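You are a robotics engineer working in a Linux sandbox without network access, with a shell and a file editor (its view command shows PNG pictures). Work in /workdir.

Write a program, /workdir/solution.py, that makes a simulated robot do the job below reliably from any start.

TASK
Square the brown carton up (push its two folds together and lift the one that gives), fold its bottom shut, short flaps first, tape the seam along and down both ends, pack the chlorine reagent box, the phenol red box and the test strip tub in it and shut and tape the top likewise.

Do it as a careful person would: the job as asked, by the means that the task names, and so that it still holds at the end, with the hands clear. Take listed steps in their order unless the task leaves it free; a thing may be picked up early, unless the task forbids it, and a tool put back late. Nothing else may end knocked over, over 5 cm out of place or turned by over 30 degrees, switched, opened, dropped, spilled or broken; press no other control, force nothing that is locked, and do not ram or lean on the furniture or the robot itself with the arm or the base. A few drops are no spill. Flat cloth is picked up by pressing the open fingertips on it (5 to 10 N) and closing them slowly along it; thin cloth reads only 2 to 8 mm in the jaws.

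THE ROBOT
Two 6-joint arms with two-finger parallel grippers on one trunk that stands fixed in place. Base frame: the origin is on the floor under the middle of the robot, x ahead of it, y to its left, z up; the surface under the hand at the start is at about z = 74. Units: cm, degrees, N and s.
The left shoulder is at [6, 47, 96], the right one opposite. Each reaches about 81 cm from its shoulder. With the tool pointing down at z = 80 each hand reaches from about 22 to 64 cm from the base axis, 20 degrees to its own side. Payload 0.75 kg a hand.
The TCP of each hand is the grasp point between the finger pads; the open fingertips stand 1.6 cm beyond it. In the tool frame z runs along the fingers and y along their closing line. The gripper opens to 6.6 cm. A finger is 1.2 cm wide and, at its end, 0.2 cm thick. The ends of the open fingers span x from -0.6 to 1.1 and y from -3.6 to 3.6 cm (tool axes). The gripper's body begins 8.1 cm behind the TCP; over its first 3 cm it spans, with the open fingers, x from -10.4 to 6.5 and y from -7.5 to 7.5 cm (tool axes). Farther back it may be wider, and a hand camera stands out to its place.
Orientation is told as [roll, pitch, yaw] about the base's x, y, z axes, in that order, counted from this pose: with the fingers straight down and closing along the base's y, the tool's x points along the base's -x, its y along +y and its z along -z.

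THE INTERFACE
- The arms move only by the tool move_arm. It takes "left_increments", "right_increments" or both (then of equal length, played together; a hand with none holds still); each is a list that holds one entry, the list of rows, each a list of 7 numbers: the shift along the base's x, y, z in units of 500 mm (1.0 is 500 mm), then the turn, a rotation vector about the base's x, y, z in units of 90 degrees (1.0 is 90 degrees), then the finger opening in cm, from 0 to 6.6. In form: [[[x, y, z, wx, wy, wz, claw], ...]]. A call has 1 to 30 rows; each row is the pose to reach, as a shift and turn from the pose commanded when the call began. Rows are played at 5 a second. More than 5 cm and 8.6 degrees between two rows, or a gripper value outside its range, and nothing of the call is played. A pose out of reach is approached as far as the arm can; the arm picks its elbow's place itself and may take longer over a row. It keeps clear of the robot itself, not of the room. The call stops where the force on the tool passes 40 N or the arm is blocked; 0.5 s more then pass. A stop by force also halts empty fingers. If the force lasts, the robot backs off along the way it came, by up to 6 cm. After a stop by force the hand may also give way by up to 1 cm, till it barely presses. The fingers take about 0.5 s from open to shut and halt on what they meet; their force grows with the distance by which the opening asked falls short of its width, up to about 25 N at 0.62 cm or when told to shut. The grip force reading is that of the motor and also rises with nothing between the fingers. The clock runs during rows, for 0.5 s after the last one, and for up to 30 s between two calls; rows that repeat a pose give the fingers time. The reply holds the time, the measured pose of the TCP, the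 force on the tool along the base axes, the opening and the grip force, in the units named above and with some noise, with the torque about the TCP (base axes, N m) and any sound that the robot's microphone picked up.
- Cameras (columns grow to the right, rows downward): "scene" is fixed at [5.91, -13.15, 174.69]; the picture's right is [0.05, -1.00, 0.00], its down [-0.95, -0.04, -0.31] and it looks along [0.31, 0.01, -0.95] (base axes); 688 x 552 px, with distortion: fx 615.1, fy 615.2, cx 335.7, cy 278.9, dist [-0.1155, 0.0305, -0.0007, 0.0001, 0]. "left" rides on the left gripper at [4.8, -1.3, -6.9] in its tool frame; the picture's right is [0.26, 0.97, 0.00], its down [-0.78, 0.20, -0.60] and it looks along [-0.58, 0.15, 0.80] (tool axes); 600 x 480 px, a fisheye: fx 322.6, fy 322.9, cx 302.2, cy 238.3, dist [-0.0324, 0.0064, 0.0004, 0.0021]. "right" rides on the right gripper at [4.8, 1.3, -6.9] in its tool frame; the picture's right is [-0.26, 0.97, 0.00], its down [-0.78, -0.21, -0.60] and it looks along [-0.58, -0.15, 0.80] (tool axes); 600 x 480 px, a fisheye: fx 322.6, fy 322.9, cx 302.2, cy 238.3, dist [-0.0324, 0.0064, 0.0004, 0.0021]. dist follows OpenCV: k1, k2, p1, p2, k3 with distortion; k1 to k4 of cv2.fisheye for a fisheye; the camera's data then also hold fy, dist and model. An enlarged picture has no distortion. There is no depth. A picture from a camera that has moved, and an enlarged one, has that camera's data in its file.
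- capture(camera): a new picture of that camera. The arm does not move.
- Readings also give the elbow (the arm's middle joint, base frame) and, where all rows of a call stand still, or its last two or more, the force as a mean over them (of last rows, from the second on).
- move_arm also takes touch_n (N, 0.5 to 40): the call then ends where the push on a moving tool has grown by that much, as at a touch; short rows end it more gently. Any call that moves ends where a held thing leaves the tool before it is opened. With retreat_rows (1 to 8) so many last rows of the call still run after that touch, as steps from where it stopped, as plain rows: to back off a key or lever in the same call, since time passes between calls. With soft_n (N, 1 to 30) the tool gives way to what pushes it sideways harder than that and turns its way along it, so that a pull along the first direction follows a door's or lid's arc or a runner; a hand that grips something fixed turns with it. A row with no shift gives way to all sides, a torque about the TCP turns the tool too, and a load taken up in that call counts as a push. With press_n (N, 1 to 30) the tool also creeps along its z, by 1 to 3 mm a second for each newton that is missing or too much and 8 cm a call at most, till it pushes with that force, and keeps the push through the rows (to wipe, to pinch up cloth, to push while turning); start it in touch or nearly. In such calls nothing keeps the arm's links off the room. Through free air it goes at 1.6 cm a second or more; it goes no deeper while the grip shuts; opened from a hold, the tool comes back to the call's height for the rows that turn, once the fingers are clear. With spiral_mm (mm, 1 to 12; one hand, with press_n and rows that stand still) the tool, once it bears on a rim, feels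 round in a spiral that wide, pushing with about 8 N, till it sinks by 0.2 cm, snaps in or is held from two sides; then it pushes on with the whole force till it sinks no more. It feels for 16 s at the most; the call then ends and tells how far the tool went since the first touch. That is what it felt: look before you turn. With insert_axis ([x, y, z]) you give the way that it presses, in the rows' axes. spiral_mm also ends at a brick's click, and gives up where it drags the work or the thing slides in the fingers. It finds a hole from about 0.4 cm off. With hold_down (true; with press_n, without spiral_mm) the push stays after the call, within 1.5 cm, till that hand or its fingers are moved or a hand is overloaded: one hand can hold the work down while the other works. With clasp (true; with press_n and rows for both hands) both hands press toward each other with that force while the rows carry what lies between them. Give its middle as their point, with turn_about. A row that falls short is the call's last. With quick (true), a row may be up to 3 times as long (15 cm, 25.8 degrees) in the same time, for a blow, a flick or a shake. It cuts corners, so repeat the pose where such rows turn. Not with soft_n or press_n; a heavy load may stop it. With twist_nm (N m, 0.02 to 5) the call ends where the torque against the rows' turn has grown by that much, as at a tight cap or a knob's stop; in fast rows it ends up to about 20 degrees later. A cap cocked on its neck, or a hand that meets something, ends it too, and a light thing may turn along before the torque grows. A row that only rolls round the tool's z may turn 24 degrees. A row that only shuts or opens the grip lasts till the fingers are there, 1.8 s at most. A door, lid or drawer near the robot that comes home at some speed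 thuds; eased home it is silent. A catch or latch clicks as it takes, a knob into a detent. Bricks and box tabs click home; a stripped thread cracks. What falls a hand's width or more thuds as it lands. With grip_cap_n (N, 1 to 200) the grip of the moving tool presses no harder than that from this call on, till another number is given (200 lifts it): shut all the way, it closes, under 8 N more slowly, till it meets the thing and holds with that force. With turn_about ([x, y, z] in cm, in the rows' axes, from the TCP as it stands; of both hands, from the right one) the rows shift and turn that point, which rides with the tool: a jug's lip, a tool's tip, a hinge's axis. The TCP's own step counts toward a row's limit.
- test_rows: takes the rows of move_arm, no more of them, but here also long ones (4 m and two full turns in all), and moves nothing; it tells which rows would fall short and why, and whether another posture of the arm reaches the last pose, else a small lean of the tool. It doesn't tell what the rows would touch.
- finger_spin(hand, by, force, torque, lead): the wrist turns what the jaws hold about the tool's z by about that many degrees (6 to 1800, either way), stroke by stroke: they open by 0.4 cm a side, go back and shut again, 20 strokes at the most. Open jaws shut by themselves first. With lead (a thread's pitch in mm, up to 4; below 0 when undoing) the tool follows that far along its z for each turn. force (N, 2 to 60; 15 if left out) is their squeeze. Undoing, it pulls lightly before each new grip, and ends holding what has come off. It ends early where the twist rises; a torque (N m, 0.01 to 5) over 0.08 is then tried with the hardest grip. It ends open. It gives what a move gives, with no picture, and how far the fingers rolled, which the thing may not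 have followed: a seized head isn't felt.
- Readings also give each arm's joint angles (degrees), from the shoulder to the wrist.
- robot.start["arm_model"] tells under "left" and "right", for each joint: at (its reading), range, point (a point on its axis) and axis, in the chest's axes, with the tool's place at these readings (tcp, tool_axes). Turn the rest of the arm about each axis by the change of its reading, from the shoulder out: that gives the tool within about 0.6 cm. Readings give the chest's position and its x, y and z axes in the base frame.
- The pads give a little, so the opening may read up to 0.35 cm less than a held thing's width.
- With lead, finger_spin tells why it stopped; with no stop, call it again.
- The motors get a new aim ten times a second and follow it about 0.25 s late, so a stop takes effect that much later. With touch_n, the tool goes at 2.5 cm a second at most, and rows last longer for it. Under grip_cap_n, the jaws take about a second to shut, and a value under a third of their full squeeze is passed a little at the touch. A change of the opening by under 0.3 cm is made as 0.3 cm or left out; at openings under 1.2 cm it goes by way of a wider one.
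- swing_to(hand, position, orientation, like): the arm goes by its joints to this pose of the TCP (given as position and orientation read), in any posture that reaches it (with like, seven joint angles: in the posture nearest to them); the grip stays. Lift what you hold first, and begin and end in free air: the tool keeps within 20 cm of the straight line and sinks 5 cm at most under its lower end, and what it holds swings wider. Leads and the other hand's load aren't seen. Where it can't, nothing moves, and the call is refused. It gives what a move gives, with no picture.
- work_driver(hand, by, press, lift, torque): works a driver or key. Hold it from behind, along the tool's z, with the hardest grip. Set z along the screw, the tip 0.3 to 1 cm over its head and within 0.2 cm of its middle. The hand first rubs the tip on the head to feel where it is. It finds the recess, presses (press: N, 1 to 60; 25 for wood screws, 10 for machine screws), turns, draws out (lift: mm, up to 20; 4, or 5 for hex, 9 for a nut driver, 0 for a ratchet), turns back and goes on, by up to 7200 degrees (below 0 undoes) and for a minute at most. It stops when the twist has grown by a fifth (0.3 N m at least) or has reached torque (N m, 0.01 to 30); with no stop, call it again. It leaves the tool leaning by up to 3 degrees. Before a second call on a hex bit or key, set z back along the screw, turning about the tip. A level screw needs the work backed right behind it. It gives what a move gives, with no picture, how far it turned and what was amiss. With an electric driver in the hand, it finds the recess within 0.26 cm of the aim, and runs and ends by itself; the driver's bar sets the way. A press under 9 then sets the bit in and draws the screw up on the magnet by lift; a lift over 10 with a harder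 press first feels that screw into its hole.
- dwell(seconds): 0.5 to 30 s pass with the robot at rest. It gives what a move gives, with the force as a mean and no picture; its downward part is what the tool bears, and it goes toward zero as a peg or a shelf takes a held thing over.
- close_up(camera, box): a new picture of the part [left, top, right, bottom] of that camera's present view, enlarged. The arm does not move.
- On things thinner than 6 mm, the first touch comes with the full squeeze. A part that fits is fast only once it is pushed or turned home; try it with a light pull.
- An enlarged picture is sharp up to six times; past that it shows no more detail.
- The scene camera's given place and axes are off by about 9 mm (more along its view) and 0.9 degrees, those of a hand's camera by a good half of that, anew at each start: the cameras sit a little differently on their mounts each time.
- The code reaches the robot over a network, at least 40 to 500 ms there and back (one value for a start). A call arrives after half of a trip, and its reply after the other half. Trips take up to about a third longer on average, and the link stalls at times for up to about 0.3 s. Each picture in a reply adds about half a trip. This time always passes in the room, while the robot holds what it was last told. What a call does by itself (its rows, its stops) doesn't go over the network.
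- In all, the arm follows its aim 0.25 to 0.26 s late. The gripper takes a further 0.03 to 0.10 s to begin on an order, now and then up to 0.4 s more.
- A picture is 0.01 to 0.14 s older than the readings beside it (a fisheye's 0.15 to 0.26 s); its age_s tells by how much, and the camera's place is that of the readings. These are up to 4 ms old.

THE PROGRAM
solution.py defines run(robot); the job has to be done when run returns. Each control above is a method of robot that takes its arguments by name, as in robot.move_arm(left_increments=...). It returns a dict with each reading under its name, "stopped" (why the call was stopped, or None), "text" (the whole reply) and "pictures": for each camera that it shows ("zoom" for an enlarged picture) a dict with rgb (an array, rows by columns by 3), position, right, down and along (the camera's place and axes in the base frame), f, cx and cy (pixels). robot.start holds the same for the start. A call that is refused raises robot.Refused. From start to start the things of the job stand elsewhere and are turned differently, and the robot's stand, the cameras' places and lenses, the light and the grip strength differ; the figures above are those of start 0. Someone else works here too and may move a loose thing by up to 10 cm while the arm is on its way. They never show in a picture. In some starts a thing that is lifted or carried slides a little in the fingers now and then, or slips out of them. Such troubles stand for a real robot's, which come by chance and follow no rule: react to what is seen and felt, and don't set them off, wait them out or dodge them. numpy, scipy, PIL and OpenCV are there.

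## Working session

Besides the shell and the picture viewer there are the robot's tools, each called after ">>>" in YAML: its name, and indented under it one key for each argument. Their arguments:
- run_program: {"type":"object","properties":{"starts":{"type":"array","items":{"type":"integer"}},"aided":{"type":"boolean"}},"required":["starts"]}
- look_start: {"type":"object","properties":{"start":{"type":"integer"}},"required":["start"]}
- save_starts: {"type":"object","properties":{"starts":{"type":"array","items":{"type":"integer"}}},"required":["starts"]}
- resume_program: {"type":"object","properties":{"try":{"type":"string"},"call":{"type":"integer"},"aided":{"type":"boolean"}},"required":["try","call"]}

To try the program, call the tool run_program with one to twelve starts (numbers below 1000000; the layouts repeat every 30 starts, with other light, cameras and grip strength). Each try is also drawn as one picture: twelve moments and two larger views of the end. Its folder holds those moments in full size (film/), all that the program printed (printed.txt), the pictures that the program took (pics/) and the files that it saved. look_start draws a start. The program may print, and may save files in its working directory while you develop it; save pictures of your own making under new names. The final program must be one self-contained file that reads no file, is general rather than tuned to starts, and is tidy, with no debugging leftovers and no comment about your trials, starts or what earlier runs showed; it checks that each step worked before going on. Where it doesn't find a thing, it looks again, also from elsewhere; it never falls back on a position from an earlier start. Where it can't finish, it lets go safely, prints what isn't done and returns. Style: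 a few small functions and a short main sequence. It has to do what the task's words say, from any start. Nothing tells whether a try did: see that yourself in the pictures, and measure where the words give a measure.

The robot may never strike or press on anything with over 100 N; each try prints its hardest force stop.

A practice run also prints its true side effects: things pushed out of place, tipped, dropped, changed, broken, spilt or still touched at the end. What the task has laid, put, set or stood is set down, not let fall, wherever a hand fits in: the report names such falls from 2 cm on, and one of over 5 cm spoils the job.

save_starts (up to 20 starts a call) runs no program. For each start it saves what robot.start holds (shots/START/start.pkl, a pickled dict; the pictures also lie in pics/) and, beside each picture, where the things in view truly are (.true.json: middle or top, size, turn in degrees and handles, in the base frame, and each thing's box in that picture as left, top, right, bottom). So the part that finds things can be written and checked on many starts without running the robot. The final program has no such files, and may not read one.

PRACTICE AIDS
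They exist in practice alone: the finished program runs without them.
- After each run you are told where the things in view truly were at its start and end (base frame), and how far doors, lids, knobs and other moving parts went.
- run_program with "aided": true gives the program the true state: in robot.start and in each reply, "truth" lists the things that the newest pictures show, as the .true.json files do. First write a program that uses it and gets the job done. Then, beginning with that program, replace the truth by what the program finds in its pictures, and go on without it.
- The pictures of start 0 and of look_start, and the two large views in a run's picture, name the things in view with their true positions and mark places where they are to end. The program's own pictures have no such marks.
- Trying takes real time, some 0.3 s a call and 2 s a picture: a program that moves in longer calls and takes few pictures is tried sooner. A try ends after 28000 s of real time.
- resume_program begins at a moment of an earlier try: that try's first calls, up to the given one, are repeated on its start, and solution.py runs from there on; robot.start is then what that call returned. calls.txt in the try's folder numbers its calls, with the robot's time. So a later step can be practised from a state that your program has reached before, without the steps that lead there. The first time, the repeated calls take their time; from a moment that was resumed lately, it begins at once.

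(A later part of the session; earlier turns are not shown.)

```bash
cd /workdir; cat see.py
```

```text
# ---------------------------------------------------------------- pictures

CARD, MAGENTA, ORANGE, TEAL, BLUE = (37, 0.075), (-12, 0.08), (33, 0.09), (185, 0.09), (-144, 0.09)  # hue, strength
CORNERS = np.array(list(product((0, 1), repeat=3)), float)
EDGES = np.array([[i, j] for i in range(8) for j in range(i) if np.abs(CORNERS[i] - CORNERS[j]).sum() == 1])
GRID = np.stack(np.meshgrid(np.arange(14, 72, 0.5), np.arange(-85, 50, 0.5), TABLE), -1)[:, :, 0]
MOST_BENT = 100  # no fold of the carton rests at a greater angle
SLIVER = 3.5  # stripes of a silhouette that are narrower than so many pixels do not show

# shape(x) gives a thing's blocks for x = (x, y, yaw, ...); the last `blanks` of them hide its tints.
Model = namedtuple("Model", "shape tints blanks")


def sample(image, pixels):
    """The image's values at an array of pixels (rows x columns x 2)."""
    pixels = pixels.astype(np.float32)
    return cv2.remap(image, pixels[..., 0], pixels[..., 1], cv2.INTER_LINEAR, borderMode=cv2.BORDER_CONSTANT)


def edge_points(blocks):
    ends = blocks[:, EDGES]
    return ends[:, :, :1] + (ends[:, :, 1:] - ends[:, :, :1]) * np.linspace(0, 1, 13)[:, None]


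def silhouette(model, pixels, size):
    mask = np.zeros(size, np.uint8)
    for i, one in enumerate(pixels):
        hull = cv2.convexHull((np.clip(one.reshape(-1, 2), -3000, 3000) * 16).astype(np.int32))
        cv2.fillConvexPoly(mask, hull, 255 * (i < len(pixels) - model.blanks), shift=4)
    return mask


class View:
    """A picture of a hand's camera, and where that sat."""

    def __init__(self, picture, arm):
        self.lens, self.arm, self.q = picture, arm, arm.q
        p, R = arm.forward(self.q)
        self.at = R.T @ (picture["position"] - p)
        self.axes = R.T @ np.column_stack([picture["right"], picture["down"], picture["along"]])
        self.colours = self.balanced(cv2.GaussianBlur(picture["rgb"].astype(np.float32), (0, 0), 0.8))
        self.chroma = self.colours / (self.colours.sum(-1, keepdims=True) + 0.2) @ np.column_stack(
            [unit([2, -1, -1]), unit([0, 1, -1])]).astype(np.float32)
        dark = (self.colours.max(-1) < np.clip(0.5 - 3 * norm(self.chroma), 0.21, 0.33)).astype(np.uint8)
        self.hidden = cv2.dilate(cv2.erode(dark, np.ones((9, 9))), np.ones((15, 15))) > 0
        self.scores = {}

    @property
    def pose(self):
        errors = self.arm.errors
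        return within(self.arm.pose_at(self.q), self.at + errors[:3], turn(errors[3:6]) @ self.axes)

    def project(self, points):
        (p, R), lens, k = self.pose, self.lens, self.lens["dist"]
        x, y, z = np.moveaxis((points - p) @ R, -1, 0)
        r = np.hypot(x, y) + 1e-9
        t = np.minimum(np.arctan2(r, z), 1.5)
        t = t * (1 + k[0] * t ** 2 + k[1] * t ** 4 + k[2] * t ** 6 + k[3] * t ** 8)
        return np.stack([lens["f"] * x / r * t + lens["cx"], lens["fy"] * y / r * t + lens["cy"]], -1)

    def shows(self, pixels):
        return ((pixels >= 3) & (pixels < vec(*self.lens["rgb"].shape[1::-1]) - 4)).all(-1)

    def balanced(self, rgb):
        """Colours as shares of those of the bare table."""
        pixels = self.project(GRID[40:226, 14:88])
        seen = sample(rgb, pixels)[self.shows(pixels)]
        seen = seen[seen.max(1) < 250]
        if len(seen) < 20:
            seen = rgb.reshape(-1, 3)
        self.arm.whites.append(np.median(seen[seen.min(1) >= 0.6 * np.percentile(seen.min(1), 90)], axis=0))
        return rgb / np.median(self.arm.whites[:15], axis=0).astype(np.float32)

    def score(self, tints):
        """Above 0 where the picture has one of these tints, and not a number on the dark robot."""
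        if tints not in self.scores:
            parts = [(self.chroma @ vec(cos(hue), sin(hue)) - strength, self.chroma @ vec(-sin(hue), cos(hue)))
                     for hue, strength in tints]
            score = np.max([along - 2 * np.maximum(np.abs(across) - 0.03, 0) for along, across in parts], axis=0)
            score = cv2.morphologyEx(score.astype(np.float32), cv2.MORPH_CLOSE, np.ones((3, 3)))
            self.scores[tints] = np.where(self.hidden, np.nan, score).astype(np.float32)
        return self.scores[tints]

    def ignore(self, thing):
        """Treat the part of the picture that a thing takes up as hidden."""
        mask = silhouette(thing.model, self.project(edge_points(thing.model.shape(thing.x))), self.hidden.shape)
        self.hidden, self.scores = self.hidden | (cv2.dilate(mask, np.ones((13, 13))) > 0), {}

    def agreement(self, model, points):
        """The tinted area in a silhouette, less the rest of it and what is tinted around it, in square cm."""
        pixels = self.project(points)
        scale = self.lens["f"] / norm(points.mean((0, 1, 2)) - self.pose[0])
        margin = int(scale) + 1
        low = np.maximum(pixels.min((0, 1, 2)).astype(int) - margin, 0)
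        high = np.maximum(pixels.max((0, 1, 2)).astype(int) + margin, 0)
        tinted = np.sign(self.score(model.tints)[low[1]:high[1], low[0]:high[0]])
        if not tinted.size:
            return 0
        mask = silhouette(model, pixels - low, tinted.shape)
        around = cv2.dilate(mask, np.ones((2 * margin, 2 * margin))) > mask
        return (np.nansum(tinted[mask > 0]) - np.sum(tinted[around] > 0)) / scale ** 2

    def match(self, model, points, reach):
        """Of the outline's points: index, normal, way along it to the tint's border, and weight."""
        pixels = self.project(points)
        mask, along = silhouette(model, pixels, self.hidden.shape), np.gradient(pixels, axis=2)
        along[:, :, [0, -1]] = 0
        along, pixels = along.reshape(-1, 2), pixels.reshape(-1, 2)
        normals = along[:, ::-1] * (1, -1) / (norm(along)[:, None] + 1e-9)
        slack = np.hypot(0.7, 30 / norm(points - self.pose[0]).reshape(-1, 1))  # pixels a step: more from near
        sides, wide = (sample(mask, pixels[:, None] + way[:, None] * vec(-1, 1)[:, None]) / 255 @ (1, -1)
                       for way in (normals * 1.5, normals * slack * SLIVER))
        normals *= np.sign(sides)[:, None]
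        steps = np.arange(-reach - 2.5, reach + 3)
        lines = pixels[:, None] + (normals * slack)[:, None] * steps[:, None]
        profile = np.where(self.shows(lines), sample(self.score(model.tints), lines), np.nan)
        seen = (sides * wide > 0.75) & np.isfinite(profile[:, reach + 1:reach + 5]).all(1)
        profile, steps = np.clip(profile[seen], -0.12, 0.15), steps[2:-3] + 0.5
        drop = np.nan_to_num(profile[:, :-3] - profile[:, 3:])
        before, here, after = drop[:, :-2], drop[:, 1:-1], drop[:, 2:]
        border = (here > np.maximum(before, after)) & (here > 0.04) & (profile[:, :-5] > 0)
        ways = np.where(border, steps + (after - before) / np.maximum(4 * here - 2 * (before + after), 1e-6), 1e3)
        way = ways[np.arange(len(ways)), (border * here / (1 + (steps / reach) ** 2)).argmax(1)]
        return np.flatnonzero(seen), (normals / slack)[seen], way, np.minimum(norm(along / slack)[seen] / 5, 1)


def fit(views, model, guess, spread, reaches=(12, 8, 5, 3, 3)):
    """The x near the guess whose outline suits the views best, and the share of it that they bear out."""
    x = np.array(guess, float)
    for reach in reaches:
        points = edge_points(model.shape(x))
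        matches = [view.match(model, points, reach) for view in views]

        def outline(x):
            points = edge_points(model.shape(x)).reshape(-1, 3)
            return np.concatenate([(view.project(points[index]) * normals).sum(1)
                                   for view, (index, normals, *_) in zip(views, matches)])

        here = outline(x)
        slopes = np.column_stack([(outline(x + step) - here) * 100 for step in np.diag(spread) / 100])
        ways, worth = (np.concatenate([match[k] for match in matches]) for k in (2, 3))
        step = np.zeros(len(x))
        for _ in range(6):
            weighted = slopes.T * worth / (1 + ((slopes @ step - ways) / (reach / 3)) ** 2) ** 2 / reach ** 2 * 4
            step = np.linalg.solve(weighted @ slopes + np.eye(len(x)), weighted @ ways - (x - guess) / spread)
        x = x + step * spread
    return x, worth @ (np.abs(ways) < 2.5) / (worth.sum() + 5)


def climb(views, model, x, steps):
    """Go by ever finer steps to the best agreement. Gives it and its x."""
    def agreement(x):
        points = edge_points(model.shape(x))[:, :, ::4]
        return sum(view.agreement(model, points) for view in views)

    best, moves = agreement(x), np.diag(steps)
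    for scale in (1, 0.5, 0.25):
        for _ in range(10):
            last = best
            for move in np.vstack([moves, -moves]) * scale:
                value = agreement(x + move)
                if value > best and ((x + move)[3:] < MOST_BENT).all():
                    x, best = x + move, value
            if best == last:
                break
    return best, x


def patches(view, tints, height, area):
    """The middles of the tinted patches at this height over the table that have about this area."""
    pixels = view.project(GRID + Z * height)
    tinted = (sample(view.score(tints), pixels) > 0) & view.shows(pixels)
    _, _, stats, middles = cv2.connectedComponentsWithStats(tinted.astype(np.uint8))
    sizes = stats[1:, cv2.CC_STAT_AREA] / 4 / area
    return [GRID[0, 0, :2] + middles[1 + i] / 2 for i in np.argsort(np.abs(np.log(sizes)))[:6] if 0.25 < sizes[i] < 5]


# ---------------------------------------------------------------- shapes

LENGTH, WIDTH, FLAP, CARD_THICKNESS = 22.35, 15.35, 7.5, 0.35  # of the carton, between the middles of its walls


def block(origin, a, b, c):
    """The corners of a block, from one of them and its three edges."""
    return origin + CORNERS @ np.array([a, b, c])


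def box(low, high):
    return block(vec(*low), *np.diag(vec(*high) - low))


def drum(x, y, radius, low, high):
    """An upright cylinder, as blocks that cross."""
    bar = box((-radius, -radius * 0.2, low), (radius, radius * 0.2, high))
    return [point((vec(x, y, 0), rot(Z, angle)), bar) for angle in np.arange(0, 180, 22.5)]


def rigid(blocks, *tints, blanks=0):
    return Model(lambda x: point(on_table(*x[:3]), blocks), tints, blanks)


def lying_shape(x):
    """The carton on its front wall, its bottom towards -x and its end walls raised by the angle x[3]."""
    rise = vec(0, -cos(x[3]), abs(sin(x[3]))) * 15.17
    left, right = vec(0, 11.13, 0.175), vec(0, -10.95 - rise[2] / 75, 0.175)
    lift, blocks = Z * CARD_THICKNESS * cos(x[3]), []
    for start, way, hinge in ((left, right - left, 5.1), (left + lift, rise, 4.75),
                              (left + lift + rise, right - left, 5.1), (right, rise, 4.75)):
        across, inset = np.cross(unit(way), X) * CARD_THICKNESS, unit(way) * 0.4
        blocks.append(block(start - across / 2 - X * 5.05, X * 10.1, way, across))
        blocks += [block(start - across / 2 + end * hinge + inset, end * (FLAP + 0.05), way - 2 * inset, across)
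                   for end in (X, -X)]
    return point(on_table(*x[:3]), blocks)


def standing(hinge):
    """The carton upright, its seam along y; x[3:] are the angles of its corners, short flaps and long flaps."""
    def shape(x):
        blocks = [box((-7.75, -11.25, hinge - 10.1), (7.75, 11.25, hinge)), box((-7.8, -10.7, 0), (7.8, 10.7, hinge)),
                  box((-7.2, -11.3, 0.4), (7.2, 11.3, hinge))]
        for out, angle in zip((Y, -Y, X, -X), x[4:]):
            short, along = abs(out[1]), np.cross(Z, out)
            half, span = (LENGTH / 2, WIDTH / 2 - 0.4) if short else (WIDTH / 2, LENGTH / 2 - 0.4)
            way, across = Z * cos(angle) - out * sin(angle), (out * cos(angle) + Z * sin(angle)) * CARD_THICKNESS
            start = out * half + Z * (hinge - 0.4 * short) - along * span - across / 2
            blocks.append(block(start, way * FLAP, along * 2 * span, across))
        return point(on_table(*x[:3]), blocks @ np.array([(sin(x[3]), -cos(x[3]), 0), Y, Z]))
    return Model(shape, (CARD,), 0)


def packet(length, width, height, tint):
    """A box whose top is white but for a stripe."""
    return rigid([box((-length / 2, -width / 2, 0), (length / 2, width / 2, height)),
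                  box((-length / 2, -width / 2, height), (length / 2, 0.08 * width, height))], tint, blanks=1)


class Thing:
    """Something on the table: x is where it was last seen, and spread how far off that may be."""

    proof, doubt = 0.48, 0.8  # the share of its outline that the pictures must bear out, and that ends the search
    bounds = (14, -85), (72, 50)  # of the part of the table where it may be

    def __init__(self, name, model, middle, area, yaws, angles=()):
        self.name, self.model, self.middle, self.area, self.yaws = name, model, vec(*middle), area, yaws
        self.x, self.spread = vec(0, 0, 0, *angles), vec(1.5, 1.5, 8, *[12] * len(angles))

    @property
    def pose(self):
        return on_table(*self.x[:3])

    def at(self, local, axes):
        return within(self.pose, local, axes)

    def clears(self, place, room):
        """Whether it keeps out of the rectangle that reaches so far to either side of a place."""
        outline = self.model.shape(self.x)[..., :2].reshape(-1, 2)
        return ((outline.min(0) > place + room) | (outline.max(0) < place - room)).any()

    def stayed(self, views):
        x, support = fit(views, self.model, self.x, np.r_[self.spread[:3], np.ones(len(self.x) - 3)])
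        return support > 0.35 and norm(x[:2] - self.x[:2]) < 1.4

    def guesses(self, views, steps):
        """The poses all over the table that agree best with the views, the best first."""
        places = [place for view in views for place in patches(view, self.model.tints, self.middle[2], self.area)]
        places = [place for i, place in enumerate(places) if all(norm(place - other) > 2 for other in places[:i])
                  and (np.clip(place, *self.bounds) == place).all()]
        starts = [vec(*(place - (rot(Z, yaw) @ self.middle)[:2]), yaw, *self.x[3:])
                  for place, yaw in product(places, self.x[2] + vec(*self.yaws))]
        peaks = [climb(views, self.model, x, steps) for x in [self.x, *starts]]
        return [x for _, x in sorted(peaks, key=lambda peak: -peak[0])[:3]]

    def find(self, views, afresh=False):
        """Look for it where it was, then all over the table. Gives how far it has moved."""
        x, support = fit(views, self.model, self.x, self.spread) if views else (self.x, 0)
        if views and (afresh or support < self.doubt):
            fits = [fit(views, self.model, guess, self.spread) for guess in self.guesses(views, self.spread)]
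            rival, better = max(fits, key=lambda result: result[1])
            if better > support + (0 if afresh else 0.1):
                x, support = rival, better
        if support < self.proof:
            raise Trouble(f"the {self.name} is not to be seen")
        moved, self.x = norm(x[:2] - self.x[:2]), x
        return moved


class Carton(Thing):
    """The carton. While it lies, it has no hinge height."""

    def __init__(self):
        super().__init__("carton", Model(lying_shape, (CARD,), 0), (0, -7.5, 1), 900, (-30, 0, 30), [2])
        self.hinge, self.taped, self.passes, self.filled_before = None, False, 0, {}

    def stands(self, x, y, yaw, hinge):
        """Take it to stand here, with the hinges of its upright flaps at this height over the table."""
        super().__init__("carton", standing(hinge), (0, 0, hinge), 700, (-30, 0, 30), [88, 0, 0, 0, 0])
        self.x[:3], self.hinge, self.taped, self.passes = (x, y, yaw), hinge, False, 0

    def facing(self, local, axes):
        """A pose from the middle of its hinges' plane, with y towards its left wall."""
        return within(raised(on_table(*self.x[:2], wrap(self.x[2], 90)), self.hinge), local, axes)


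class Item(Thing):
    """Something to pack. Without a length it is round."""

    proof, doubt, bounds, squeeze = 0.42, 0.6, ((18, -32), (64, 50)), 10

    def __init__(self, name, tint, width, height, length=None):
        self.round, self.width, self.height, self.length = not length, width, height, length or width
        self.nape = min(height, 4)  # the height at which it is held for packing
        if self.round:
            self.proof = 0.35  # it may have toppled
            super().__init__(name, rigid(drum(0, 0, width / 2, 0, height), tint), (0, 0, height / 2), 28, [0])
        else:
            model = packet(length, width, height, tint)
            super().__init__(name, model, (0, 0.5, height - 0.5), 0.6 * length * width, range(0, 360, 30))

    def stowed(self):
        return min(norm(self.x[:2] - slot) for slot in SLOTS) < 2 and (self.round or abs(wrap(self.x[2], 180)) < 15)


def contents():
    return [Item("chlorine reagent box", MAGENTA, 4.8, 3.4, 9.5), Item("phenol red box", ORANGE, 4.4, 3.0, 7.5),
            Item("test strip tub", TEAL, 4.85, 4.5)]


class Gun(Thing):
    """The tape gun. It lies on its plate, its nose towards x."""

    width, squeeze = 2.2, 200
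    home = None  # the pose that it has to be brought back to

    def __init__(self):
        handle, hub = box((-14.7, -2.75, 1.45), (-1.95, -0.75, 4.25)), drum(3.97, 0.9, 3.5, 5.35, 5.45)
        super().__init__("tape gun", rigid([handle, *hub], BLUE), (3.97, 0.9, 5.4), 40, range(-60, 61, 10))
```

```bash
cd /workdir; sed -n 1,420p job.py
```

```text
# ---------------------------------------------------------------- common moves

WORK = vec(40, -2, 84)
SHUT_TIP, LOWER_TIP = vec(0.2, 0, 1.6), vec(0.2, -3.4, 1.6)
BODY = box((-10.4, -7.5, -14), (6.5, 7.5, -8.1))  # of the gripper, in the tool's frame


def leaning(arm, angle):
    """The fingers down, closing along y and leaning towards the other arm."""
    return rot(X, -arm.side * angle) @ DOWN


def fits(arm, pose):
    """Whether the TCP can take this pose with the gripper clear of the table, the robot's base and the shoulder."""
    x, y, z = point(pose, BODY).T
    apart = np.hypot(x - arm.shoulder[0], y - arm.shoulder[1])
    return arm.reaches(pose) and ((z > TABLE + 2) & ((x > 19.5) | (z > 84.2)) & (apart > 15)).all()


def aimed(arm, target, axes, distance):
    """The pose from which a hand's camera sees a target clear of the fingers."""
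    sight = axes @ unit([-0.25, 0.08 * arm.side, 1])
    return target - sight * distance - axes @ vec(4.8, -1.3 * arm.side, -6.9), axes


def set_hand(arm, opening, tip=ZERO):
    arm.grip, arm.tip = opening, tip


def rise(rig, *arms, height=103):
    """Take the hands straight up, as far as they reach."""
    routes = {}
    for arm in arms:
        poses = [raised(arm.aim, lift) for lift in np.arange(0, height - arm.aim[0][2], 1)]
        routes[arm] = [arm.aim, *filter(arm.reaches, poses)][-1:]
    rig.move(routes, push=dict.fromkeys(arms, ZERO))


def withdraw(rig, *arms):
    """Take empty hands up and to the places from where they watch the work."""
    rise(rig, *arms)
    for arm in arms:
        set_hand(arm, OPEN)
    rig.swing({arm: aimed(arm, WORK, leaning(arm, 48), 46) for arm in arms}, hold=2)
    for arm in arms:
        arm.resync()


def watch(rig, thing, afresh=False):
    withdraw(rig, *rig.arms)
    thing.find(rig.look(*rig.arms), afresh)


def check_stayed(rig, thing, *arms):
    if not thing.stayed(rig.look(*arms)):
        raise Trouble(f"the {thing.name} was moved")


def hover(rig, thing, goals, height):
    """Bring the tips over their goals, make sure that the thing is still there, and lower them nearly."""
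    rig.swing({arm: raised(goal, height) for arm, goal in goals.items()}, hold=2)
    check_stayed(rig, thing, *rig.free)
    rig.move({arm: [raised(goal, 1.5)] for arm, goal in goals.items()}, hold=1)
    rig.settle(*goals)


def survey(rig, arm, place, leans, known=(), distance=38):
    """Pictures of a place on the table with the hand leaning forward and inward, the known things left out."""
    views = []
    for forward, inward in leans:
        pose = aimed(arm, vec(*place, TABLE), rot(Y, -forward) @ leaning(arm, inward), distance)
        if fits(arm, pose):
            rig.swing({arm: pose}, hold=2)
            views += rig.look(arm)
    for view, other in product(views, known):
        view.ignore(other)
    return views


def search(rig, arm, thing, places, known=()):
    """Look for a thing from one place after another, and then at it from all sides."""
    leans = [(0, 25), (0, 55), (35, 10), (0, -5)]
    for lean, place in product(leans, [thing.x[:2]] * int(thing.x[:2].any()) + places):
        with suppress(Trouble):
            thing.find(survey(rig, arm, place, [lean], known))
            return thing.find(survey(rig, arm, thing.x[:2], leans, known), afresh=True)
    raise Trouble(f"the {thing.name} is nowhere to be seen")


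# ---------------------------------------------------------------- getting ready

ARM_ERRORS = vec(*[0.35] * 6, 0.6, 0.6, 0.6, 2, 2, 2, 0.5, 0.5, 0.5)
FLAT_STEPS = vec(2, 2, 8, 0)
SIGHTS = [(0, 0, -110), (-20, 60, -110), (20, 60, -110), (35, 60, -110), (20, 30, -55), (-20, 60, -55),
          (0, 60, 55), (-20, 30, 55), (0, 0, 55), (-20, 60, 110), (20, 30, 110), (35, 30, 110)]
SLOTS = vec((27, 16), (27, 26), (56, 26), (27, 18), (27, 24), (56, 28), (56, 24), (27, 21))  # clear of the work
ITEM_AREA = [(42, 16), (34, 24), (50, 4), (50, 28), (34, 2)]


def park(rig, *arms):
    for arm in arms:
        set_hand(arm, OPEN)
    rig.swing({arm: (vec(30, 52 * arm.side, 104), leaning(arm, 20)) for arm in arms}, hold=2)


def calibrate(rig, carton):
    """Learn where the cameras and the joints' zeros truly are from pictures of the flat carton."""
    park(rig, *rig.arms)
    views = [view for y in (-30, -18, -6) for view in survey(rig, rig.right, (36, y), [(0, 25)], distance=46)]
    carton.x = carton.guesses(views, FLAT_STEPS)[0]
    park(rig, rig.right)
    middle, views = point(carton.pose, carton.middle), []
    for arm in rig.arms:
        for forward, inward, roll in SIGHTS:
            axes = rot(Y, -forward) @ leaning(arm, inward) @ rot(Z, roll * arm.side)
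            poses = [aimed(arm, middle, axes, distance) for distance in (30, 38, 46, 56)]
            for pose in [pose for pose in poses if pose[0][0] > 26 and pose[0][2] > 89 and fits(arm, pose)][:1]:
                rig.swing({arm: pose}, hold=2)
                views += rig.look(arm)
        park(rig, arm)

    def shape(x):
        rig.left.errors, rig.right.errors = np.split(x[3:], 2)
        return lying_shape([*x[:3], 2])

    for twist in (0, 20, -20, 40, -40):
        _, guess = climb(views, carton.model, vec(*carton.x[:2], carton.x[2] + twist, 2), FLAT_STEPS)
        x, support = fit(views, Model(shape, (CARD,), 0), np.r_[guess[:3], np.zeros(30)],
                         np.r_[5, 5, 8, ARM_ERRORS, ARM_ERRORS], (50, 40, 30, 30, 20, 20, 12, 12, 8, 5, 3, 3))
        shape(x if support > 0.7 else 0 * x)
        if support > 0.7:
            carton.x = vec(*x[:3], 2)
            return
    raise Trouble("the pictures of the carton do not agree")


def reach_for(rig, arm, item, hold):
    """Bring the open fingers round an item; hold is the TCP's pose in the item's frame."""
    set_hand(arm, OPEN)
    rig.swing({arm: backed(item.at(*hold), 12)}, hold=2)
    if item.find(rig.look(arm)) > 2:
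        raise Trouble(f"the {item.name} was moved")
    rig.go(arm, backed(item.at(*hold), 5), hold=1)
    rig.settle(arm)
    rig.go(arm, item.at(*hold), speed=1.5, hold=1)


def grip(rig, arm, item):
    rig.clench(arm, 0, item.squeeze)
    check_held(arm, item)


def has(arm, item):
    return arm.grip == 0 and abs(arm.width - item.width) < 0.8


def check_held(arm, item):
    if not has(arm, item):
        raise Trouble(f"the {item.name} is not in the hand")


@contextmanager
def holding(rig, arm, item, hold):
    """Pick an item up for some work. Where that fails, put it back."""
    reach_for(rig, arm, item, hold)
    grip(rig, arm, item)
    try:
        yield
    except Trouble:
        if has(arm, item):
            rise(rig, arm)
            rig.swing({arm: raised(item.at(*hold), 16)}, speed=3)
            put(rig, arm, item, hold, item.pose)
        raise


def put(rig, arm, item, hold, place):
    """Lower the item in the hand onto its place and let go."""
    pose = within(place, *hold)
    rig.go(arm, raised(pose, 2), hold=1)
    rig.settle(arm)
    check_held(arm, item)
    rig.go(arm, pose, speed=1, hold=1)
    rig.clench(arm, min(OPEN, item.width + 1.6))
    item.x = vec(*place[0][:2], heading(place[1][:, 0]))


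def ways_to_move(arm, item, spots, things):
    """The grips, most upright first, that take an item to one of the free spots, and its pose there."""
    outward, room = unit((item.pose[0] - arm.shoulder) * (1, 1, 0)), vec(item.length / 2 + 1, 4.6)
    free = [spot for spot in spots if all(thing.clears(spot, room) for thing in things if thing is not item)]
    if item.round:
        item.x[2] = heading(outward)
    yaws = arm.side * vec(-30, -60, -90) if item.round else (0, 180)
    for tilt, flip, spot, yaw in product(range(0, 56, 5), (0, 180), free, yaws):
        lean = rot(np.cross(outward, Z) @ item.pose[1], tilt)
        hold, place = (Z * (item.height - 0.4), lean @ rot(Z, flip) @ DOWN), on_table(*spot, yaw)
        ends = item.at(*hold), within(place, *hold)
        if abs(arm.solve(ends[1])[5]) < 120 and all(
                fits(arm, pose) and arm.reaches(raised(pose, 6), backed(pose, 12)) for pose in ends):
            yield arm, item, hold, place


def clear_table(rig, carton, items):
    """Set the items aside, each in a slot and lengthwise. What the left hand cannot reach, the right one passes."""
    for item in items:
        search(rig, rig.left, item, ITEM_AREA, [carton])
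    for _ in range(7):
        loose, things = [item for item in items if not item.stowed()], [carton, *items]
        if not loose:
            return
        ways = chain(*[ways_to_move(rig.left, item, SLOTS, things) for item in loose],
                     *[ways_to_move(rig.right, item, item.x[:2] + vec((-8, 8), (-3, 9), (-11, 3)), things)
                       for item in loose])
        for arm, item, hold, place in islice(ways, 1):
            park(rig, rig.left if arm is rig.right else rig.right)
            with holding(rig, arm, item, hold):
                rig.shift(arm, Z * 6)
                rig.swing({arm: raised(within(place, *hold), 6)}, speed=3)
                put(rig, arm, item, hold, place)
            set_hand(arm, OPEN)
            rig.go(arm, backed(arm.aim, 12), hold=2)
            item.find(rig.look(arm))
    raise Trouble("the items cannot be set aside")


def slide(rig, carton, spots, stations):
    """Press fingertips on these spots of the flat carton and lead it through the stations."""
    for arm in spots:
        set_hand(arm, 0, SHUT_TIP)
    hover(rig, carton, {arm: carton.at((*spot, 0.8), DOWN) for arm, spot in spots.items()}, 8)
    for arm in spots:
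        rig.bear(arm, -Z * 6, 3)
    rig.move({arm: [within(on_table(*x), (*spot, arm.aim[0][2] - TABLE), DOWN) for x in stations]
              for arm, spot in spots.items()}, speed=1.2, hold=2)


def drag(rig, carton):
    """Slide the flat carton to where both hands can work on it. At first only the right one may reach it."""
    goal = vec(44.2, -1, -2)
    for _ in range(6):
        watch(rig, carton)
        x = carton.x[:3]
        if (np.abs(goal - x) < (1.1, 2, 5)).all():
            return
        end = goal + np.clip(goal - x, (-0.3, -0.8, -2), (0.3, 0.8, 2))  # the fingers trail
        stations = (end[0], min(x[1], end[1]), end[2]), end
        if rig.left.reaches(*[within(on_table(*place), (-4, 9, 11), DOWN) for place in (x, *stations)]):
            slide(rig, carton, {rig.left: (-4, 9), rig.right: (0, -14)}, stations)
        else:
            slide(rig, carton, {rig.right: (0, -6.5)}, [x + Y * max(3, -6 - x[1])])
    raise Trouble("the carton does not slide into place")


# ---------------------------------------------------------------- squaring up

def loosen(rig, carton):
    """Pin the lower layer and lift the right fold, so that the carton no longer lies dead flat."""
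    left, right = rig.arms
    for arm in rig.arms:
        set_hand(arm, OPEN, LOWER_TIP)
    hover(rig, carton, {left: carton.at((-13.8, 4, 0), rot(Y, -35) @ rot(Z, -90) @ DOWN),
                        right: carton.at((-8.5, -28, 0), leaning(right, 42))}, 10)
    across, along, _ = carton.pose[1].T
    for arm in rig.arms:
        rig.bear(arm, -Z * 3, 3)
        rig.shift(arm, Z * (0.6 if arm is left else 0.2), push=ZERO, hold=1)
        rig.settle(arm)
    rig.shift(left, across * 2, speed=0.5, hold=1)
    rig.bear(left, -Z * 6, 2)
    rig.shift(right, along * 2.4, push=along * 6, speed=0.5, hold=1)
    start, axes = right.aim
    arc = [(start + (along * (1 - cos(angle)) + Z * sin(angle)) * 15, axes) for angle in (0, 10, 20, 30)]
    rig.go(right, *arc, speed=1, hold=10)
    rig.go(right, *arc[::-1], (start - along * 3.5 + Z * 0.5, axes), push=ZERO, speed=1.5)
    rig.shift(left, Z * 1.2 - across * 0.6, Z * 6 - across, push=ZERO)


def stop_left_fold(rig, carton, ready):
    """Set the left fingers against the left fold, and bring the right ones to the pose that is given."""
    set_hand(rig.left, 0, SHUT_TIP)
    hover(rig, carton, {rig.left: carton.at((0, 13, 0), leaning(rig.left, 45)), rig.right: raised(ready, -1.5)}, 8)
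    rig.bear(rig.left, -Z * 3, 3)
    rig.shift(rig.left, Z * 0.35, push=ZERO)
    rig.shift(rig.left, carton.pose[1] @ (0, -1.3, 0), speed=0.5)
    rig.shift(rig.left, -Z * 0.35, push=-Z * 3)


def clear_left_fold(rig, carton):
    rig.shift(rig.left, carton.pose[1] @ (0, 2, 3), carton.pose[1] @ (0, 12, 14), push=ZERO)


def push_folds(rig, carton):
    """Push the two folds together, and lift the right one as it gives."""
    def finger(angle, out=0):
        place = vec(0, -9.7 - out - 15.2 * cos(angle), max(0.9, 15.2 * sin(angle) - 1.2))
        return carton.at(place, DOWN)

    set_hand(rig.right, 0, SHUT_TIP)
    stop_left_fold(rig, carton, finger(carton.x[3], 3))
    rig.go(rig.right, *map(finger, np.linspace(carton.x[3], 80, 12)), speed=0.8, hold=1)
    rig.wait(4)
    rig.go(rig.right, *[finger(angle, out) for angle, out in ((70, 0.5), (55, 1.5), (45, 3), (45, 8))], speed=1.5)
    clear_left_fold(rig, carton)
    carton.x[3] = 35


def overbend(rig, carton, farthest):
    """Take the right fold between the fingers and lead it past square, for it springs back."""
    def corner(angle, radius):
        place = vec(0, -10.5 - radius * cos(angle), 0.35 + radius * sin(angle))
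        return carton.at(place, leaning(right, 90 - max(42, angle / 2 + 5)))

    right, first = rig.right, min(carton.x[3], 88)
    set_hand(right, 2.4)
    stop_left_fold(rig, carton, backed(corner(first, 15.6), 4))
    rig.go(right, *[corner(angle, 15.4) for angle in np.linspace(first, 88, 7)], corner(88, 15), speed=1)
    clear_left_fold(rig, carton)
    rig.go(right, *[corner(angle, 15.2) for angle in np.linspace(95, farthest, 6)], speed=1, hold=1)
    rig.wait(5)
    rig.go(right, *[corner(angle, 15.8) for angle in np.linspace(farthest, 85, 6)], speed=1.5)
    rig.go(right, backed(right.aim, 5))
    carton.x[3] = 88


def square(rig, carton):
    farthest = 128
    for _ in range(9):
        watch(rig, carton, afresh=True)
        carton.x[3] = abs(carton.x[3])
        if carton.x[3] > 76:
            return
        if carton.x[3] < 5.5:
            drag(rig, carton)
            loosen(rig, carton)
        elif carton.x[3] < 28:
            push_folds(rig, carton)
        else:
            overbend(rig, carton, farthest)
            farthest = min(farthest + 5, 135)
    raise Trouble("the carton does not stay square")


# ---------------------------------------------------------------- turning the carton

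ON_FLAPS, ON_BOTTOM = 17.7, 10.5  # the heights of the upper hinges
ACROSS, ALONG, TURNED = vec(39, 0, 0), vec(36.5, -7, 80), vec(37, -2, -90)  # the places where it is worked on


def clasping(arm, angle, dip):
    """The fingers towards the other hand, rolled about y. At a great dip their slippery shells would touch first."""
    return rot(X, arm.side * dip) @ rot(Y, angle) @ np.column_stack([-Z, X * arm.side, -Y * arm.side])


def clasp(rig, carton, hand, station, force):
    """Press the carton between both hands; hand(arm, *station, out) is a hand's pose so far out from it."""
    rig.swing({arm: raised(hand(arm, *station, 9), 10) for arm in rig.arms})
    hover(rig, carton, {arm: hand(arm, *station, 9) for arm in rig.arms}, 1.5)
    rig.both(hand, [(*station, 3), (*station, 0.8)], speed=1.5)
    rig.both(hand, [station], push={arm: -Y * arm.side * force for arm in rig.arms}, hold=2)


def unclasp(rig, hand, station):
    rig.both(hand, [(*station, 1)], push=dict.fromkeys(rig.arms, ZERO))
    rig.both(hand, [(*station, 5)], speed=1.5)


def roll(rig, carton, half, force, start, end):
    """Clasp the carton between the fingertips of both hands, lift it, roll it about y and set it down.

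    start and end hold the point between the hands, the yaw, the roll and the dip of the fingers.
    """
    def hand(arm, x, y, z, yaw, angle, dip, out=0):
        return within((vec(x, y, z), rot(Z, yaw)), Y * arm.side * (half + out), clasping(arm, angle, dip))

    def check_clasp():
        if (rig.right.error - rig.left.error)[1] > force / 7:
            raise Trouble("the carton is not between the hands")

    clasp(rig, carton, hand, start, force)
    check_clasp()
    aloft = np.linspace(start, end, 13)
    aloft[:, 2] = TABLE + 19.5
    rig.both(hand, aloft[:1], speed=0.8)
    check_clasp()
    rig.both(hand, aloft[1:], speed=1.5)
    check_clasp()
    rig.both(hand, [end], speed=0.8, hold=2)
    unclasp(rig, hand, end)


def true_up(rig, carton):
    """Clasp the end walls between the open fingertips and twist them square, for a skewed carton jams its flaps."""
    def hand(arm, x, y, yaw, angle, out=0):
        axes = rot(Z, angle - 90) @ clasping(arm, 180, 5)
        return within(on_table(x, y, yaw), (0, arm.side * (11.35 + out), ON_FLAPS - 4.5), axes)

    beyond = 0
    for _ in range(4):
        watch(rig, carton)
        start, lack = carton.x[:4], 90 - carton.x[3]
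        if abs(lack) < 3:
            return
        beyond += np.clip(lack, -6, 6)
        for arm in rig.arms:
            set_hand(arm, OPEN, SHUT_TIP)
        clasp(rig, carton, hand, start, 5)
        rig.both(hand, [(*ACROSS, 90 + beyond)], speed=0.4, hold=1)
        rig.wait(15)
        rig.both(hand, [(*ACROSS, 90)], speed=0.4, hold=1)
        unclasp(rig, hand, (*ACROSS, 90))
        carton.x[:4] = *ACROSS, 90
    raise Trouble("the carton does not stay square")


def stand(rig, carton):
    """Stand the lying carton on its top flaps. The open right fingers keep it from swinging and from folding up."""
    if not carton.hinge:
```

```bash
cd /workdir; sed -n 420,804p job.py; cat main.py
```

```text
    if not carton.hinge:
        watch(rig, carton)
        set_hand(rig.left, 0, SHUT_TIP)
        set_hand(rig.right, OPEN, SHUT_TIP)
        start = (*point(carton.pose, (0, 0.1 - 4.5 * cos(carton.x[3]), 9.3)), carton.x[2], 90, 6)
        roll(rig, carton, 11.35, 7, start, (ACROSS[0] + 1.45, ACROSS[1], TABLE + 12.55, 0, 180, 5))
        carton.stands(*ACROSS, ON_FLAPS)
    true_up(rig, carton)


def turn_over(rig, carton):
    """Stand the carton on its taped bottom."""
    watch(rig, carton)
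    for arm in rig.arms:
        set_hand(arm, 0, SHUT_TIP)
    start = (*carton.x[:2], TABLE + 11.4, wrap(carton.x[2], 90), 180, 5)
    roll(rig, carton, 7.85, 8, start, (*TURNED[:2], TABLE + 6.7, 0, 0, 8))
    carton.stands(*TURNED, ON_BOTTOM)


def ways_to_swivel(rig, carton, stations):
    """For each hand and long flap, the hand's poses at as many of the stations as it reaches."""
    for arm, side in product(rig.arms[::1 if stations[3, 2] < -5 else -1], (-1, 1)):
        hold = vec(side * WIDTH / 2, 0, carton.hinge + FLAP - 1.7), leaning(arm, 12) @ rot(Z, -90 * arm.side)
        way = [within(on_table(*x), *hold) for x in stations]
        yield arm, list(takewhile(lambda pose: arm.reaches(pose, raised(pose, 5.5)), way))


def swivel(rig, carton, goal):
    """Take the carton by a long flap and bring it round to the goal."""
    for slack in (1, 1.2, 1.6, 2, 2.4):
        watch(rig, carton)
        if (np.abs(carton.x[:3] - goal) < slack * vec(1.2, 1.5, 4)).all():
            return
        stations = np.linspace(carton.x[:3], goal, 7)
        arm, way = max(ways_to_swivel(rig, carton, stations), key=lambda choice: len(choice[1]))
        if not way:
            break
        set_hand(arm, 5)
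        hover(rig, carton, {arm: way[0]}, 5.5)
        rig.go(arm, way[0], speed=1.5)
        rig.clench(arm, 0, 15)
        rig.go(arm, *[raised(pose, 0.6) for pose in way], way[-1], speed=1.5, hold=2)
        rig.clench(arm, 5)
        carton.x[:3] = stations[len(way) - 1]
    raise Trouble("the carton does not turn into place")


# ---------------------------------------------------------------- folding

def fold_short_flaps(rig, carton):
    """Bend both short flaps far down into the carton and hold them there, so that they come to rest level."""
    def finger(arm, inward, height):
        axes = leaning(arm, 5) @ rot(Z, -45 * arm.side)
        return carton.facing((0, arm.side * (LENGTH / 2 - inward), height - 0.4), axes)

    for _ in range(3):
        swivel(rig, carton, ACROSS)
        if min(carton.x[4:6]) > 55:
            return
        for arm in rig.arms:
            set_hand(arm, 0, SHUT_TIP)
        hover(rig, carton, {arm: finger(arm, -2.5, 4) for arm in rig.arms}, 10)
        arc = [(4 * sin(angle), 4 * cos(angle)) for angle in range(-30, 121, 15)]
        rig.both(finger, [*arc, (2.6, -3.8), (2.2, -4.4)], speed=1, hold=1)
        rig.wait(25)
        rig.both(finger, [(3.5, -3), (3, 4), (0, 10)], speed=1.5)
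        carton.x[4:6] = 88
    raise Trouble("the short flaps do not stay down")


def fold_long_flaps(rig, carton):
    """Bend the long flaps down one after the other, each against the other hand, and hold them there."""
    def finger(arm, *places):
        inward, height = places[arm is rig.left]
        return carton.facing((0, arm.side * (7.85 - inward), 0.2 + height), leaning(arm, 45))

    arc = [(0.3, 4.6), (1.5, 4.5), (3, 4.3), (4.3, 3.8), (5, 2.8), (5, 1.5), (4.7, 0.2)]
    brace = [0.3, 1, 1.7, 2, 1.7, 1, 0.3]
    swivel(rig, carton, ALONG)
    for _ in range(3):
        if min(carton.x[6:]) > 30:
            return
        for arm in rig.arms:
            set_hand(arm, OPEN, vec(0.2, -3.3 * arm.side, 1.6))
        start = (-2.5, 4.6), (-2.5, 3)
        hover(rig, carton, {arm: finger(arm, *start) for arm in rig.arms}, 10)
        rig.both(finger, [start, *[(place, (more, 3)) for place, more in zip(arc, brace)],
                          *[((4.7 + more, 0.2), place) for place, more in zip(arc, brace)]], speed=0.7, hold=1)
        rig.wait(25)
        rig.both(finger, [(place, place) for place in ((3.5, 2), (2, 5), (-4, 9))], speed=1.5)
        carton.x[6:] = 48
        watch(rig, carton)
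    raise Trouble("the long flaps do not stay down")


# ---------------------------------------------------------------- taping

GUN_AREA = [(40, -52), (46, -62), (34, -42)]
GRASP, ROLLER = vec(-5, -1.75, 2.4), vec(13.75, -4.65, 3)  # in the gun's frame
UPRIGHT = np.column_stack([-Z, X, -Y])  # the gun's axes at work
FLIPPED = rot(Z, 180) @ DOWN  # the hand's axes on the gun, its camera towards the nose
CARRY = vec(38, -50, 101)
PITCH = 48  # of the hand to the gun, which pivots between the pads till its handle rests on the gripper
HOLDING = 21  # the force with which the left hand holds the carton down
# The roller gives to the right. The aim to the left of the seam at the far end (1), on top and at the near end (-1):
ASIDE = {1: 1.0, 0: 1.3, -1: 1.4}
DETOURS = 0, 0.6, -0.6  # added to that aim, in turn from pass to pass


def roller_tip(aside):
    return (ROLLER + Z * aside - GRASP) @ rot(Y, -PITCH) @ FLIPPED


def roller(carton, place, lean):
    """The pose of the right hand's tip that puts the gun's roller at this place of the carton."""
    return carton.facing(place, rot(Y, -lean) @ UPRIGHT @ rot(Y, -PITCH) @ FLIPPED)


def carried(arm, pose):
    """The pose at the carrying place for which the wrist is turned as for this one."""
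    return CARRY, rot(Z, heading(CARRY - arm.shoulder) - heading(pose[0] - arm.shoulder)) @ pose[1]


def take_gun(rig, gun):
    """Take the gun by the front of its handle, at a height that is felt from the table."""
    arm = rig.right
    search(rig, arm, gun, GUN_AREA)
    set_hand(arm, OPEN)
    holds = [(GRASP - X * 1.5, rot(Z, twist) @ FLIPPED) for twist in (0, 4, -4, 8, -8, 12, -12)]
    reach_for(rig, arm, gun, max(holds, key=lambda hold: abs(arm.solve(gun.at(*hold))[5]) < 168))
    rig.bear(arm, -Z * 3, 3)
    rig.shift(arm, Z * 0.9, gun.pose[1][:, 0] * 2.5, push=ZERO, speed=1.5, hold=1)
    rig.settle(arm)
    grip(rig, arm, gun)
    gun.home = gun.home or arm.pose
    arm.load, arm.load_at = Z * 4.4, vec(5, -2.5, 4)


def over_home(home, ahead, height, lean=0):
    """The hand's pose ahead of the one in which the gun lies on the table and above it, leaning back."""
    return within(home, (ahead, 0, -height), rot(Y, lean))


def lift_gun(rig, gun):
    arm, start = rig.right, rig.right.aim
    rig.go(arm, over_home(start, 1, 6), over_home(start, 2, 20, 20), speed=1.5)
    rig.swing({arm: carried(arm, start)}, speed=2.5)
    check_held(arm, gun)


def return_gun(rig, gun):
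    """Lay the gun down where it was taken. Its nose comes down first."""
    arm = rig.right
    rise(rig, *rig.arms, height=98)
    arm.tip = ZERO
    rig.swing({arm: (CARRY, DOWN)}, speed=2.5)
    rig.swing({arm: carried(arm, gun.home)}, speed=2.5)
    rig.swing({arm: over_home(gun.home, 2, 18, 20)}, speed=2.5)
    rig.go(arm, over_home(gun.home, 2.8, 10, 20), over_home(gun.home, 0.8, 5, 10), speed=0.8)
    arm.load = ZERO
    rig.go(arm, over_home(gun.home, -0.7, 1.5), over_home(gun.home, -0.7, 0), speed=0.8, hold=2)
    check_held(arm, gun)
    rig.clench(arm, OPEN)
    gun.home = None
    rig.go(arm, backed(arm.aim, 12), hold=2)


@contextmanager
def wielding(rig, gun):
    """Take the gun up for some work, and lay it back whether that succeeds or not."""
    take_gun(rig, gun)
    try:
        lift_gun(rig, gun)
        yield
    finally:
        if has(rig.right, gun):
            return_gun(rig, gun)
        rig.right.load = ZERO


def hold_shut(rig, carton):
    """Press the long flaps down at the near end, a finger of the left hand on each."""
    def fingers(height):
        return carton.facing((-8, 0, height), rot(Y, -20) @ rot(Z, 180) @ DOWN)

    arm = rig.left
    set_hand(arm, OPEN, SHUT_TIP)
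    hover(rig, carton, {arm: fingers(5)}, 3)
    for opening, height in ((OPEN, 4), (5.6, 3), (4.8, 1.8), (4.8, 0.8)):
        arm.grip = opening if min(carton.x[6:]) < 75 else OPEN  # on an earlier strip the fingers would slide
        rig.go(arm, fingers(height), speed=0.6)
    rig.bear(arm, -Z * HOLDING, 3)


def bring_gun(rig, carton):
    """Take the gun round the right side of the carton, towards its far end."""
    arm = rig.right
    rig.swing({arm: (CARRY, DOWN)}, speed=2.5)
    set_hand(arm, 0, roller_tip(DETOURS[carton.passes % len(DETOURS)]))
    rig.swing({arm: roller(carton, (8, -20, -1), 5)}, speed=2.5)
    rig.clench(arm, 0, 10)  # held loosely, the gun sinks till its handle rests
    rig.clench(arm, 0)
    rig.go(arm, roller(carton, (14.5, -13, -4), 9), speed=1.5)


def clear_gun(rig, carton):
    """Take the gun up and off to the right, and only then let go of the flaps."""
    (left, right), (middle, axes) = rig.arms, carton.facing(ZERO, np.eye(3))
    along, across, height = (right.aim[0] - middle) @ axes
    out = [(point((middle, axes), (1.12 * along, across, z)), right.aim[1]) for z in (height + 0.5, 4.5)]
    rig.go(right, *out, roller(carton, (along / 2, -18, 6), 15), push=ZERO, speed=2)
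    rig.shift(left, Z * 6, Y * 10 + Z, push=ZERO)


def roll_wall(rig, carton, end, force, stations):
    """Roll over the far (1) or the near (-1) end wall, through these heights and leans of the roller.

    Gives what was heard on the way to the wall, and then to each of them.
    """
    def wall(off, height, lean):
        return roller(carton, (end * (12.7 + off), ASIDE[end], height), lean)

    (left, right), out = rig.arms, carton.facing(ZERO, np.eye(3))[1][:, 0] * end
    for off in (1.2, 2, 2.8):
        rig.go(right, wall(off, *stations[0]), speed=1, hold=1)
        if right.error[2] < 0.4:  # or else the gun's nose hangs on the edge
            break
    depth, heard = force * (0.26 if end > 0 else 0.1), [rig.listen()]  # the gun gives in the fingers
    for station in stations:
        rig.move({right: [wall(-depth, *station)], left: [left.aim]},
                 push={right: -out * force, left: out * 3 - Z * HOLDING}, speed=0.4, hold=2)
        heard.append(rig.listen())
    rig.move({right: [wall(0.3, *stations[-1])], left: [left.aim]}, push={right: ZERO, left: -Z * HOLDING}, speed=0.5)
    return heard


def tape_far_end(rig, carton):
    """Begin the strip halfway down the far wall. Where the roller leaves the bottom's strip, the tape snaps first."""
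    rig.go(rig.right, roller(carton, (14.5, ASIDE[1], -5), 9), speed=1.5, hold=1)
    rig.settle(rig.right)
    *_, low, high = roll_wall(rig, carton, 1, 8.5, [(-5.5, -2), (-2.5, 2), (0, 5)])
    if low[-1:] != ["rip"] or "snap" in high or ("snap" not in low and carton.hinge == ON_BOTTOM):
        raise Trouble("the tape does not stick to the far end")


def tape_seam(rig, carton):
    """Roll the tape on along the seam, the left hand making way. Gives the roller's height there."""
    def seam(along, height, lean=11):
        return roller(carton, (along, ASIDE[0], height), lean)

    def finger(*place):
        return carton.facing(place, leaning(left, 45) @ rot(Z, 135))

    left, right = rig.arms
    rig.go(right, seam(12.8, 2.6, 9), seam(11.6, 3.7), seam(9.2, 3.7), speed=0.6, hold=1)
    rig.bear(right, -Z * 8, 4)
    top = right.aim[0][2] - TABLE - carton.hinge
    rig.go(right, seam(1, top), speed=0.4, hold=1)
    rig.go(left, raised(left.aim, 3), finger(-8, 12, 5), push=ZERO)
    rig.go(right, seam(-10, top), speed=0.4, hold=1)
    carton.x[6:], left.grip = 90, 0
    rig.go(left, finger(5, 12, 5), finger(5, 3.5, 3), finger(5, 3.5, 1), speed=2)
    rig.bear(left, -Z * HOLDING, 3)
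    rig.go(right, seam(-11.6, top), speed=0.4, hold=1)
    rig.go(right, seam(-11.6, top + 0.6), push=ZERO, speed=0.5)
    rig.go(right, seam(-12, top + 0.8, 50), seam(-13.6, top, 55), speed=1.2)
    heard = rig.listen()
    if len(heard) < 5 or "snap" in heard:
        raise Trouble("the tape does not stick to the seam")
    return top


def tape_near_end(rig, carton, top):
    """Carry the strip on down the near wall."""
    for force in (7.5, 8.5, 9):
        early, high, low = roll_wall(rig, carton, -1, force, [(top - 3.5, 57), (top - 6.6, 57)])
        heard = high or low[:1]
        if "snap" in early + heard:
            break
        if heard and rig.right.error[2] < 1.2:
            return
    raise Trouble("the tape does not go on down the near end")


def lay_strip(rig, carton, gun):
    """Lay one strip up the far end, along the seam and down the near end."""
    hold_shut(rig, carton)
    bring_gun(rig, carton)
    try:
        check_held(rig.right, gun)
        carton.passes += 1
        tape_far_end(rig, carton)
        tape_near_end(rig, carton, tape_seam(rig, carton))
        carton.taped = True
    finally:
        clear_gun(rig, carton)


def tape(rig, carton, gun):
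    """Tape the upper flaps shut. A gun that has slipped from the hand is brought back to its place."""
    watch(rig, carton)
    while gun.home or not carton.taped:
        with wielding(rig, gun):
            if not carton.taped:
                lay_strip(rig, carton, gun)
    watch(rig, carton, afresh=True)
    carton.taped = min(carton.x[6:]) > 75
    if not carton.taped:
        raise Trouble("the tape does not hold the flaps down")


# ---------------------------------------------------------------- packing

FLOOR = 0.75  # of the carton, over the table
SLANT = rot(Y, -26) @ DOWN  # at this lean the gripper fits between the long flaps


def filled(rig, carton):
    """Look into the carton. Gives the area, in square cm, that is bluer than its brown floor."""
    arm = rig.left
    rig.swing({arm: aimed(arm, vec(*carton.x[:2] - (1, 0), TABLE + 4), rot(Y, 10) @ leaning(arm, 12), 27)}, hold=2)
    view, = rig.look(arm)
    floor = np.stack(np.meshgrid(np.arange(-7, 7, 0.5), np.arange(-10.5, 10.5, 0.5), 2), -1)[:, :, 0]
    blue = sample(view.colours[..., 2], view.project(point(carton.pose, floor)))
    return np.sum(blue > 2 * np.median(blue) + 0.025) / 4


def lower_in(rig, carton, item, stations):
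    """Lower the item in the hand into the carton at the first of these places along it, and go on to the others.

    The gripper is nearly as long as the carton, so the item in the hand has to shove another to the end.
    """
    def inside(along, height, across=2.5):
        return carton.facing((along, -across, FLOOR + height - carton.hinge), rot(Z, -90) @ SLANT)

    arm = rig.left
    rig.shift(arm, Z * 23)
    rig.swing({arm: inside(0, 26, 3.3)}, speed=3, hold=2)
    check_held(arm, item)
    check_stayed(rig, carton, rig.right)
    rig.settle(arm)
    rig.go(arm, inside(0, 9.5, 3.3), inside(stations[0], 8.5), speed=1.5, hold=1)
    rig.settle(arm)
    rig.go(arm, *[inside(along, 5) for along in stations], inside(stations[-1], max(item.nape + 0.3, 3.7)),
           speed=0.8, hold=2)
    rig.clench(arm, item.width + 1)
    rig.go(arm, inside(stations[-1], 7), inside(0, 9.5, 3.3), inside(0, 21, 3.3), speed=2)


def pack(rig, carton, items, stations):
    """Pack the first of these items."""
    item = items[0]
    for _ in range(3):
        swivel(rig, carton, TURNED)
        area = filled(rig, carton)
        if area > carton.filled_before.get(item.name, np.inf) + 10:
            return
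        clear_table(rig, carton, items)
        item.x[2] *= not item.round
        withdraw(rig, rig.right)
        spot = vec(max(0, item.length / 2 - 3.2), 0, item.nape)
        holds = [(rot(Z, flip) @ spot, rot(Z, flip) @ SLANT) for flip in (0, 180)]
        with holding(rig, rig.left, item, min(holds, key=lambda hold: abs(backed(item.at(*hold), 10)[0][0] - 41))):
            carton.filled_before[item.name] = area
            lower_in(rig, carton, item, stations)
    raise Trouble(f"the {item.name} is not in the carton")


def work(rig, carton, items, gun):
    return [("find the carton", calibrate, carton),
            ("set the items aside", clear_table, carton, items),
            ("slide the carton into place", drag, carton),
            ("square the carton up", square, carton),
            ("stand the carton bottom up", stand, carton),
            ("fold the short bottom flaps", fold_short_flaps, carton),
            ("fold the long bottom flaps", fold_long_flaps, carton),
            ("tape the bottom", tape, carton, gun),
            ("turn the carton over", turn_over, carton),
            ("pack the chlorine reagent box", pack, carton, items, [-3]),
            ("pack the phenol red box", pack, carton, items[1:], [3, -3.4, 3.3]),
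            ("pack the test strip tub", pack, carton, items[2:], [-2.4, -1.9]),
            ("fold the short top flaps", fold_short_flaps, carton),
            ("fold the long top flaps", fold_long_flaps, carton),
            ("tape the top", tape, carton, gun)]


def recover(rig):
    """Let go and get clear. What a hand still holds is first lowered till it rests."""
    for arm in rig.arms:
        if arm.grip == 0 and arm.width > 1.5:
            arm.load = ZERO
            with suppress(Trouble):
                rig.bear(arm, -Z * 2, 35)
        with suppress(Trouble):
            rig.clench(arm, OPEN)
            rig.go(arm, backed(arm.aim, 2.5), push=ZERO)
    with suppress(Trouble):
        withdraw(rig, *rig.arms)


def attempt(rig, step, *things):
    """Do a step, and begin it anew where it fails."""
    for remaining in reversed(range(6)):
        try:
            return step(rig, *things)
        except (Trouble, rig.robot.Refused):
            recover(rig)
            if not remaining:
                raise


def run(robot):
    rig = Rig(robot)
    steps = work(rig, Carton(), contents(), Gun())
    for i, (_, step, *things) in enumerate(steps):
        try:
            attempt(rig, step, *things)
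        except (Trouble, robot.Refused) as trouble:
            print(f"Stopped, because {trouble}. Not done:", "; ".join(name for name, *_ in steps[i:]))
            return
```

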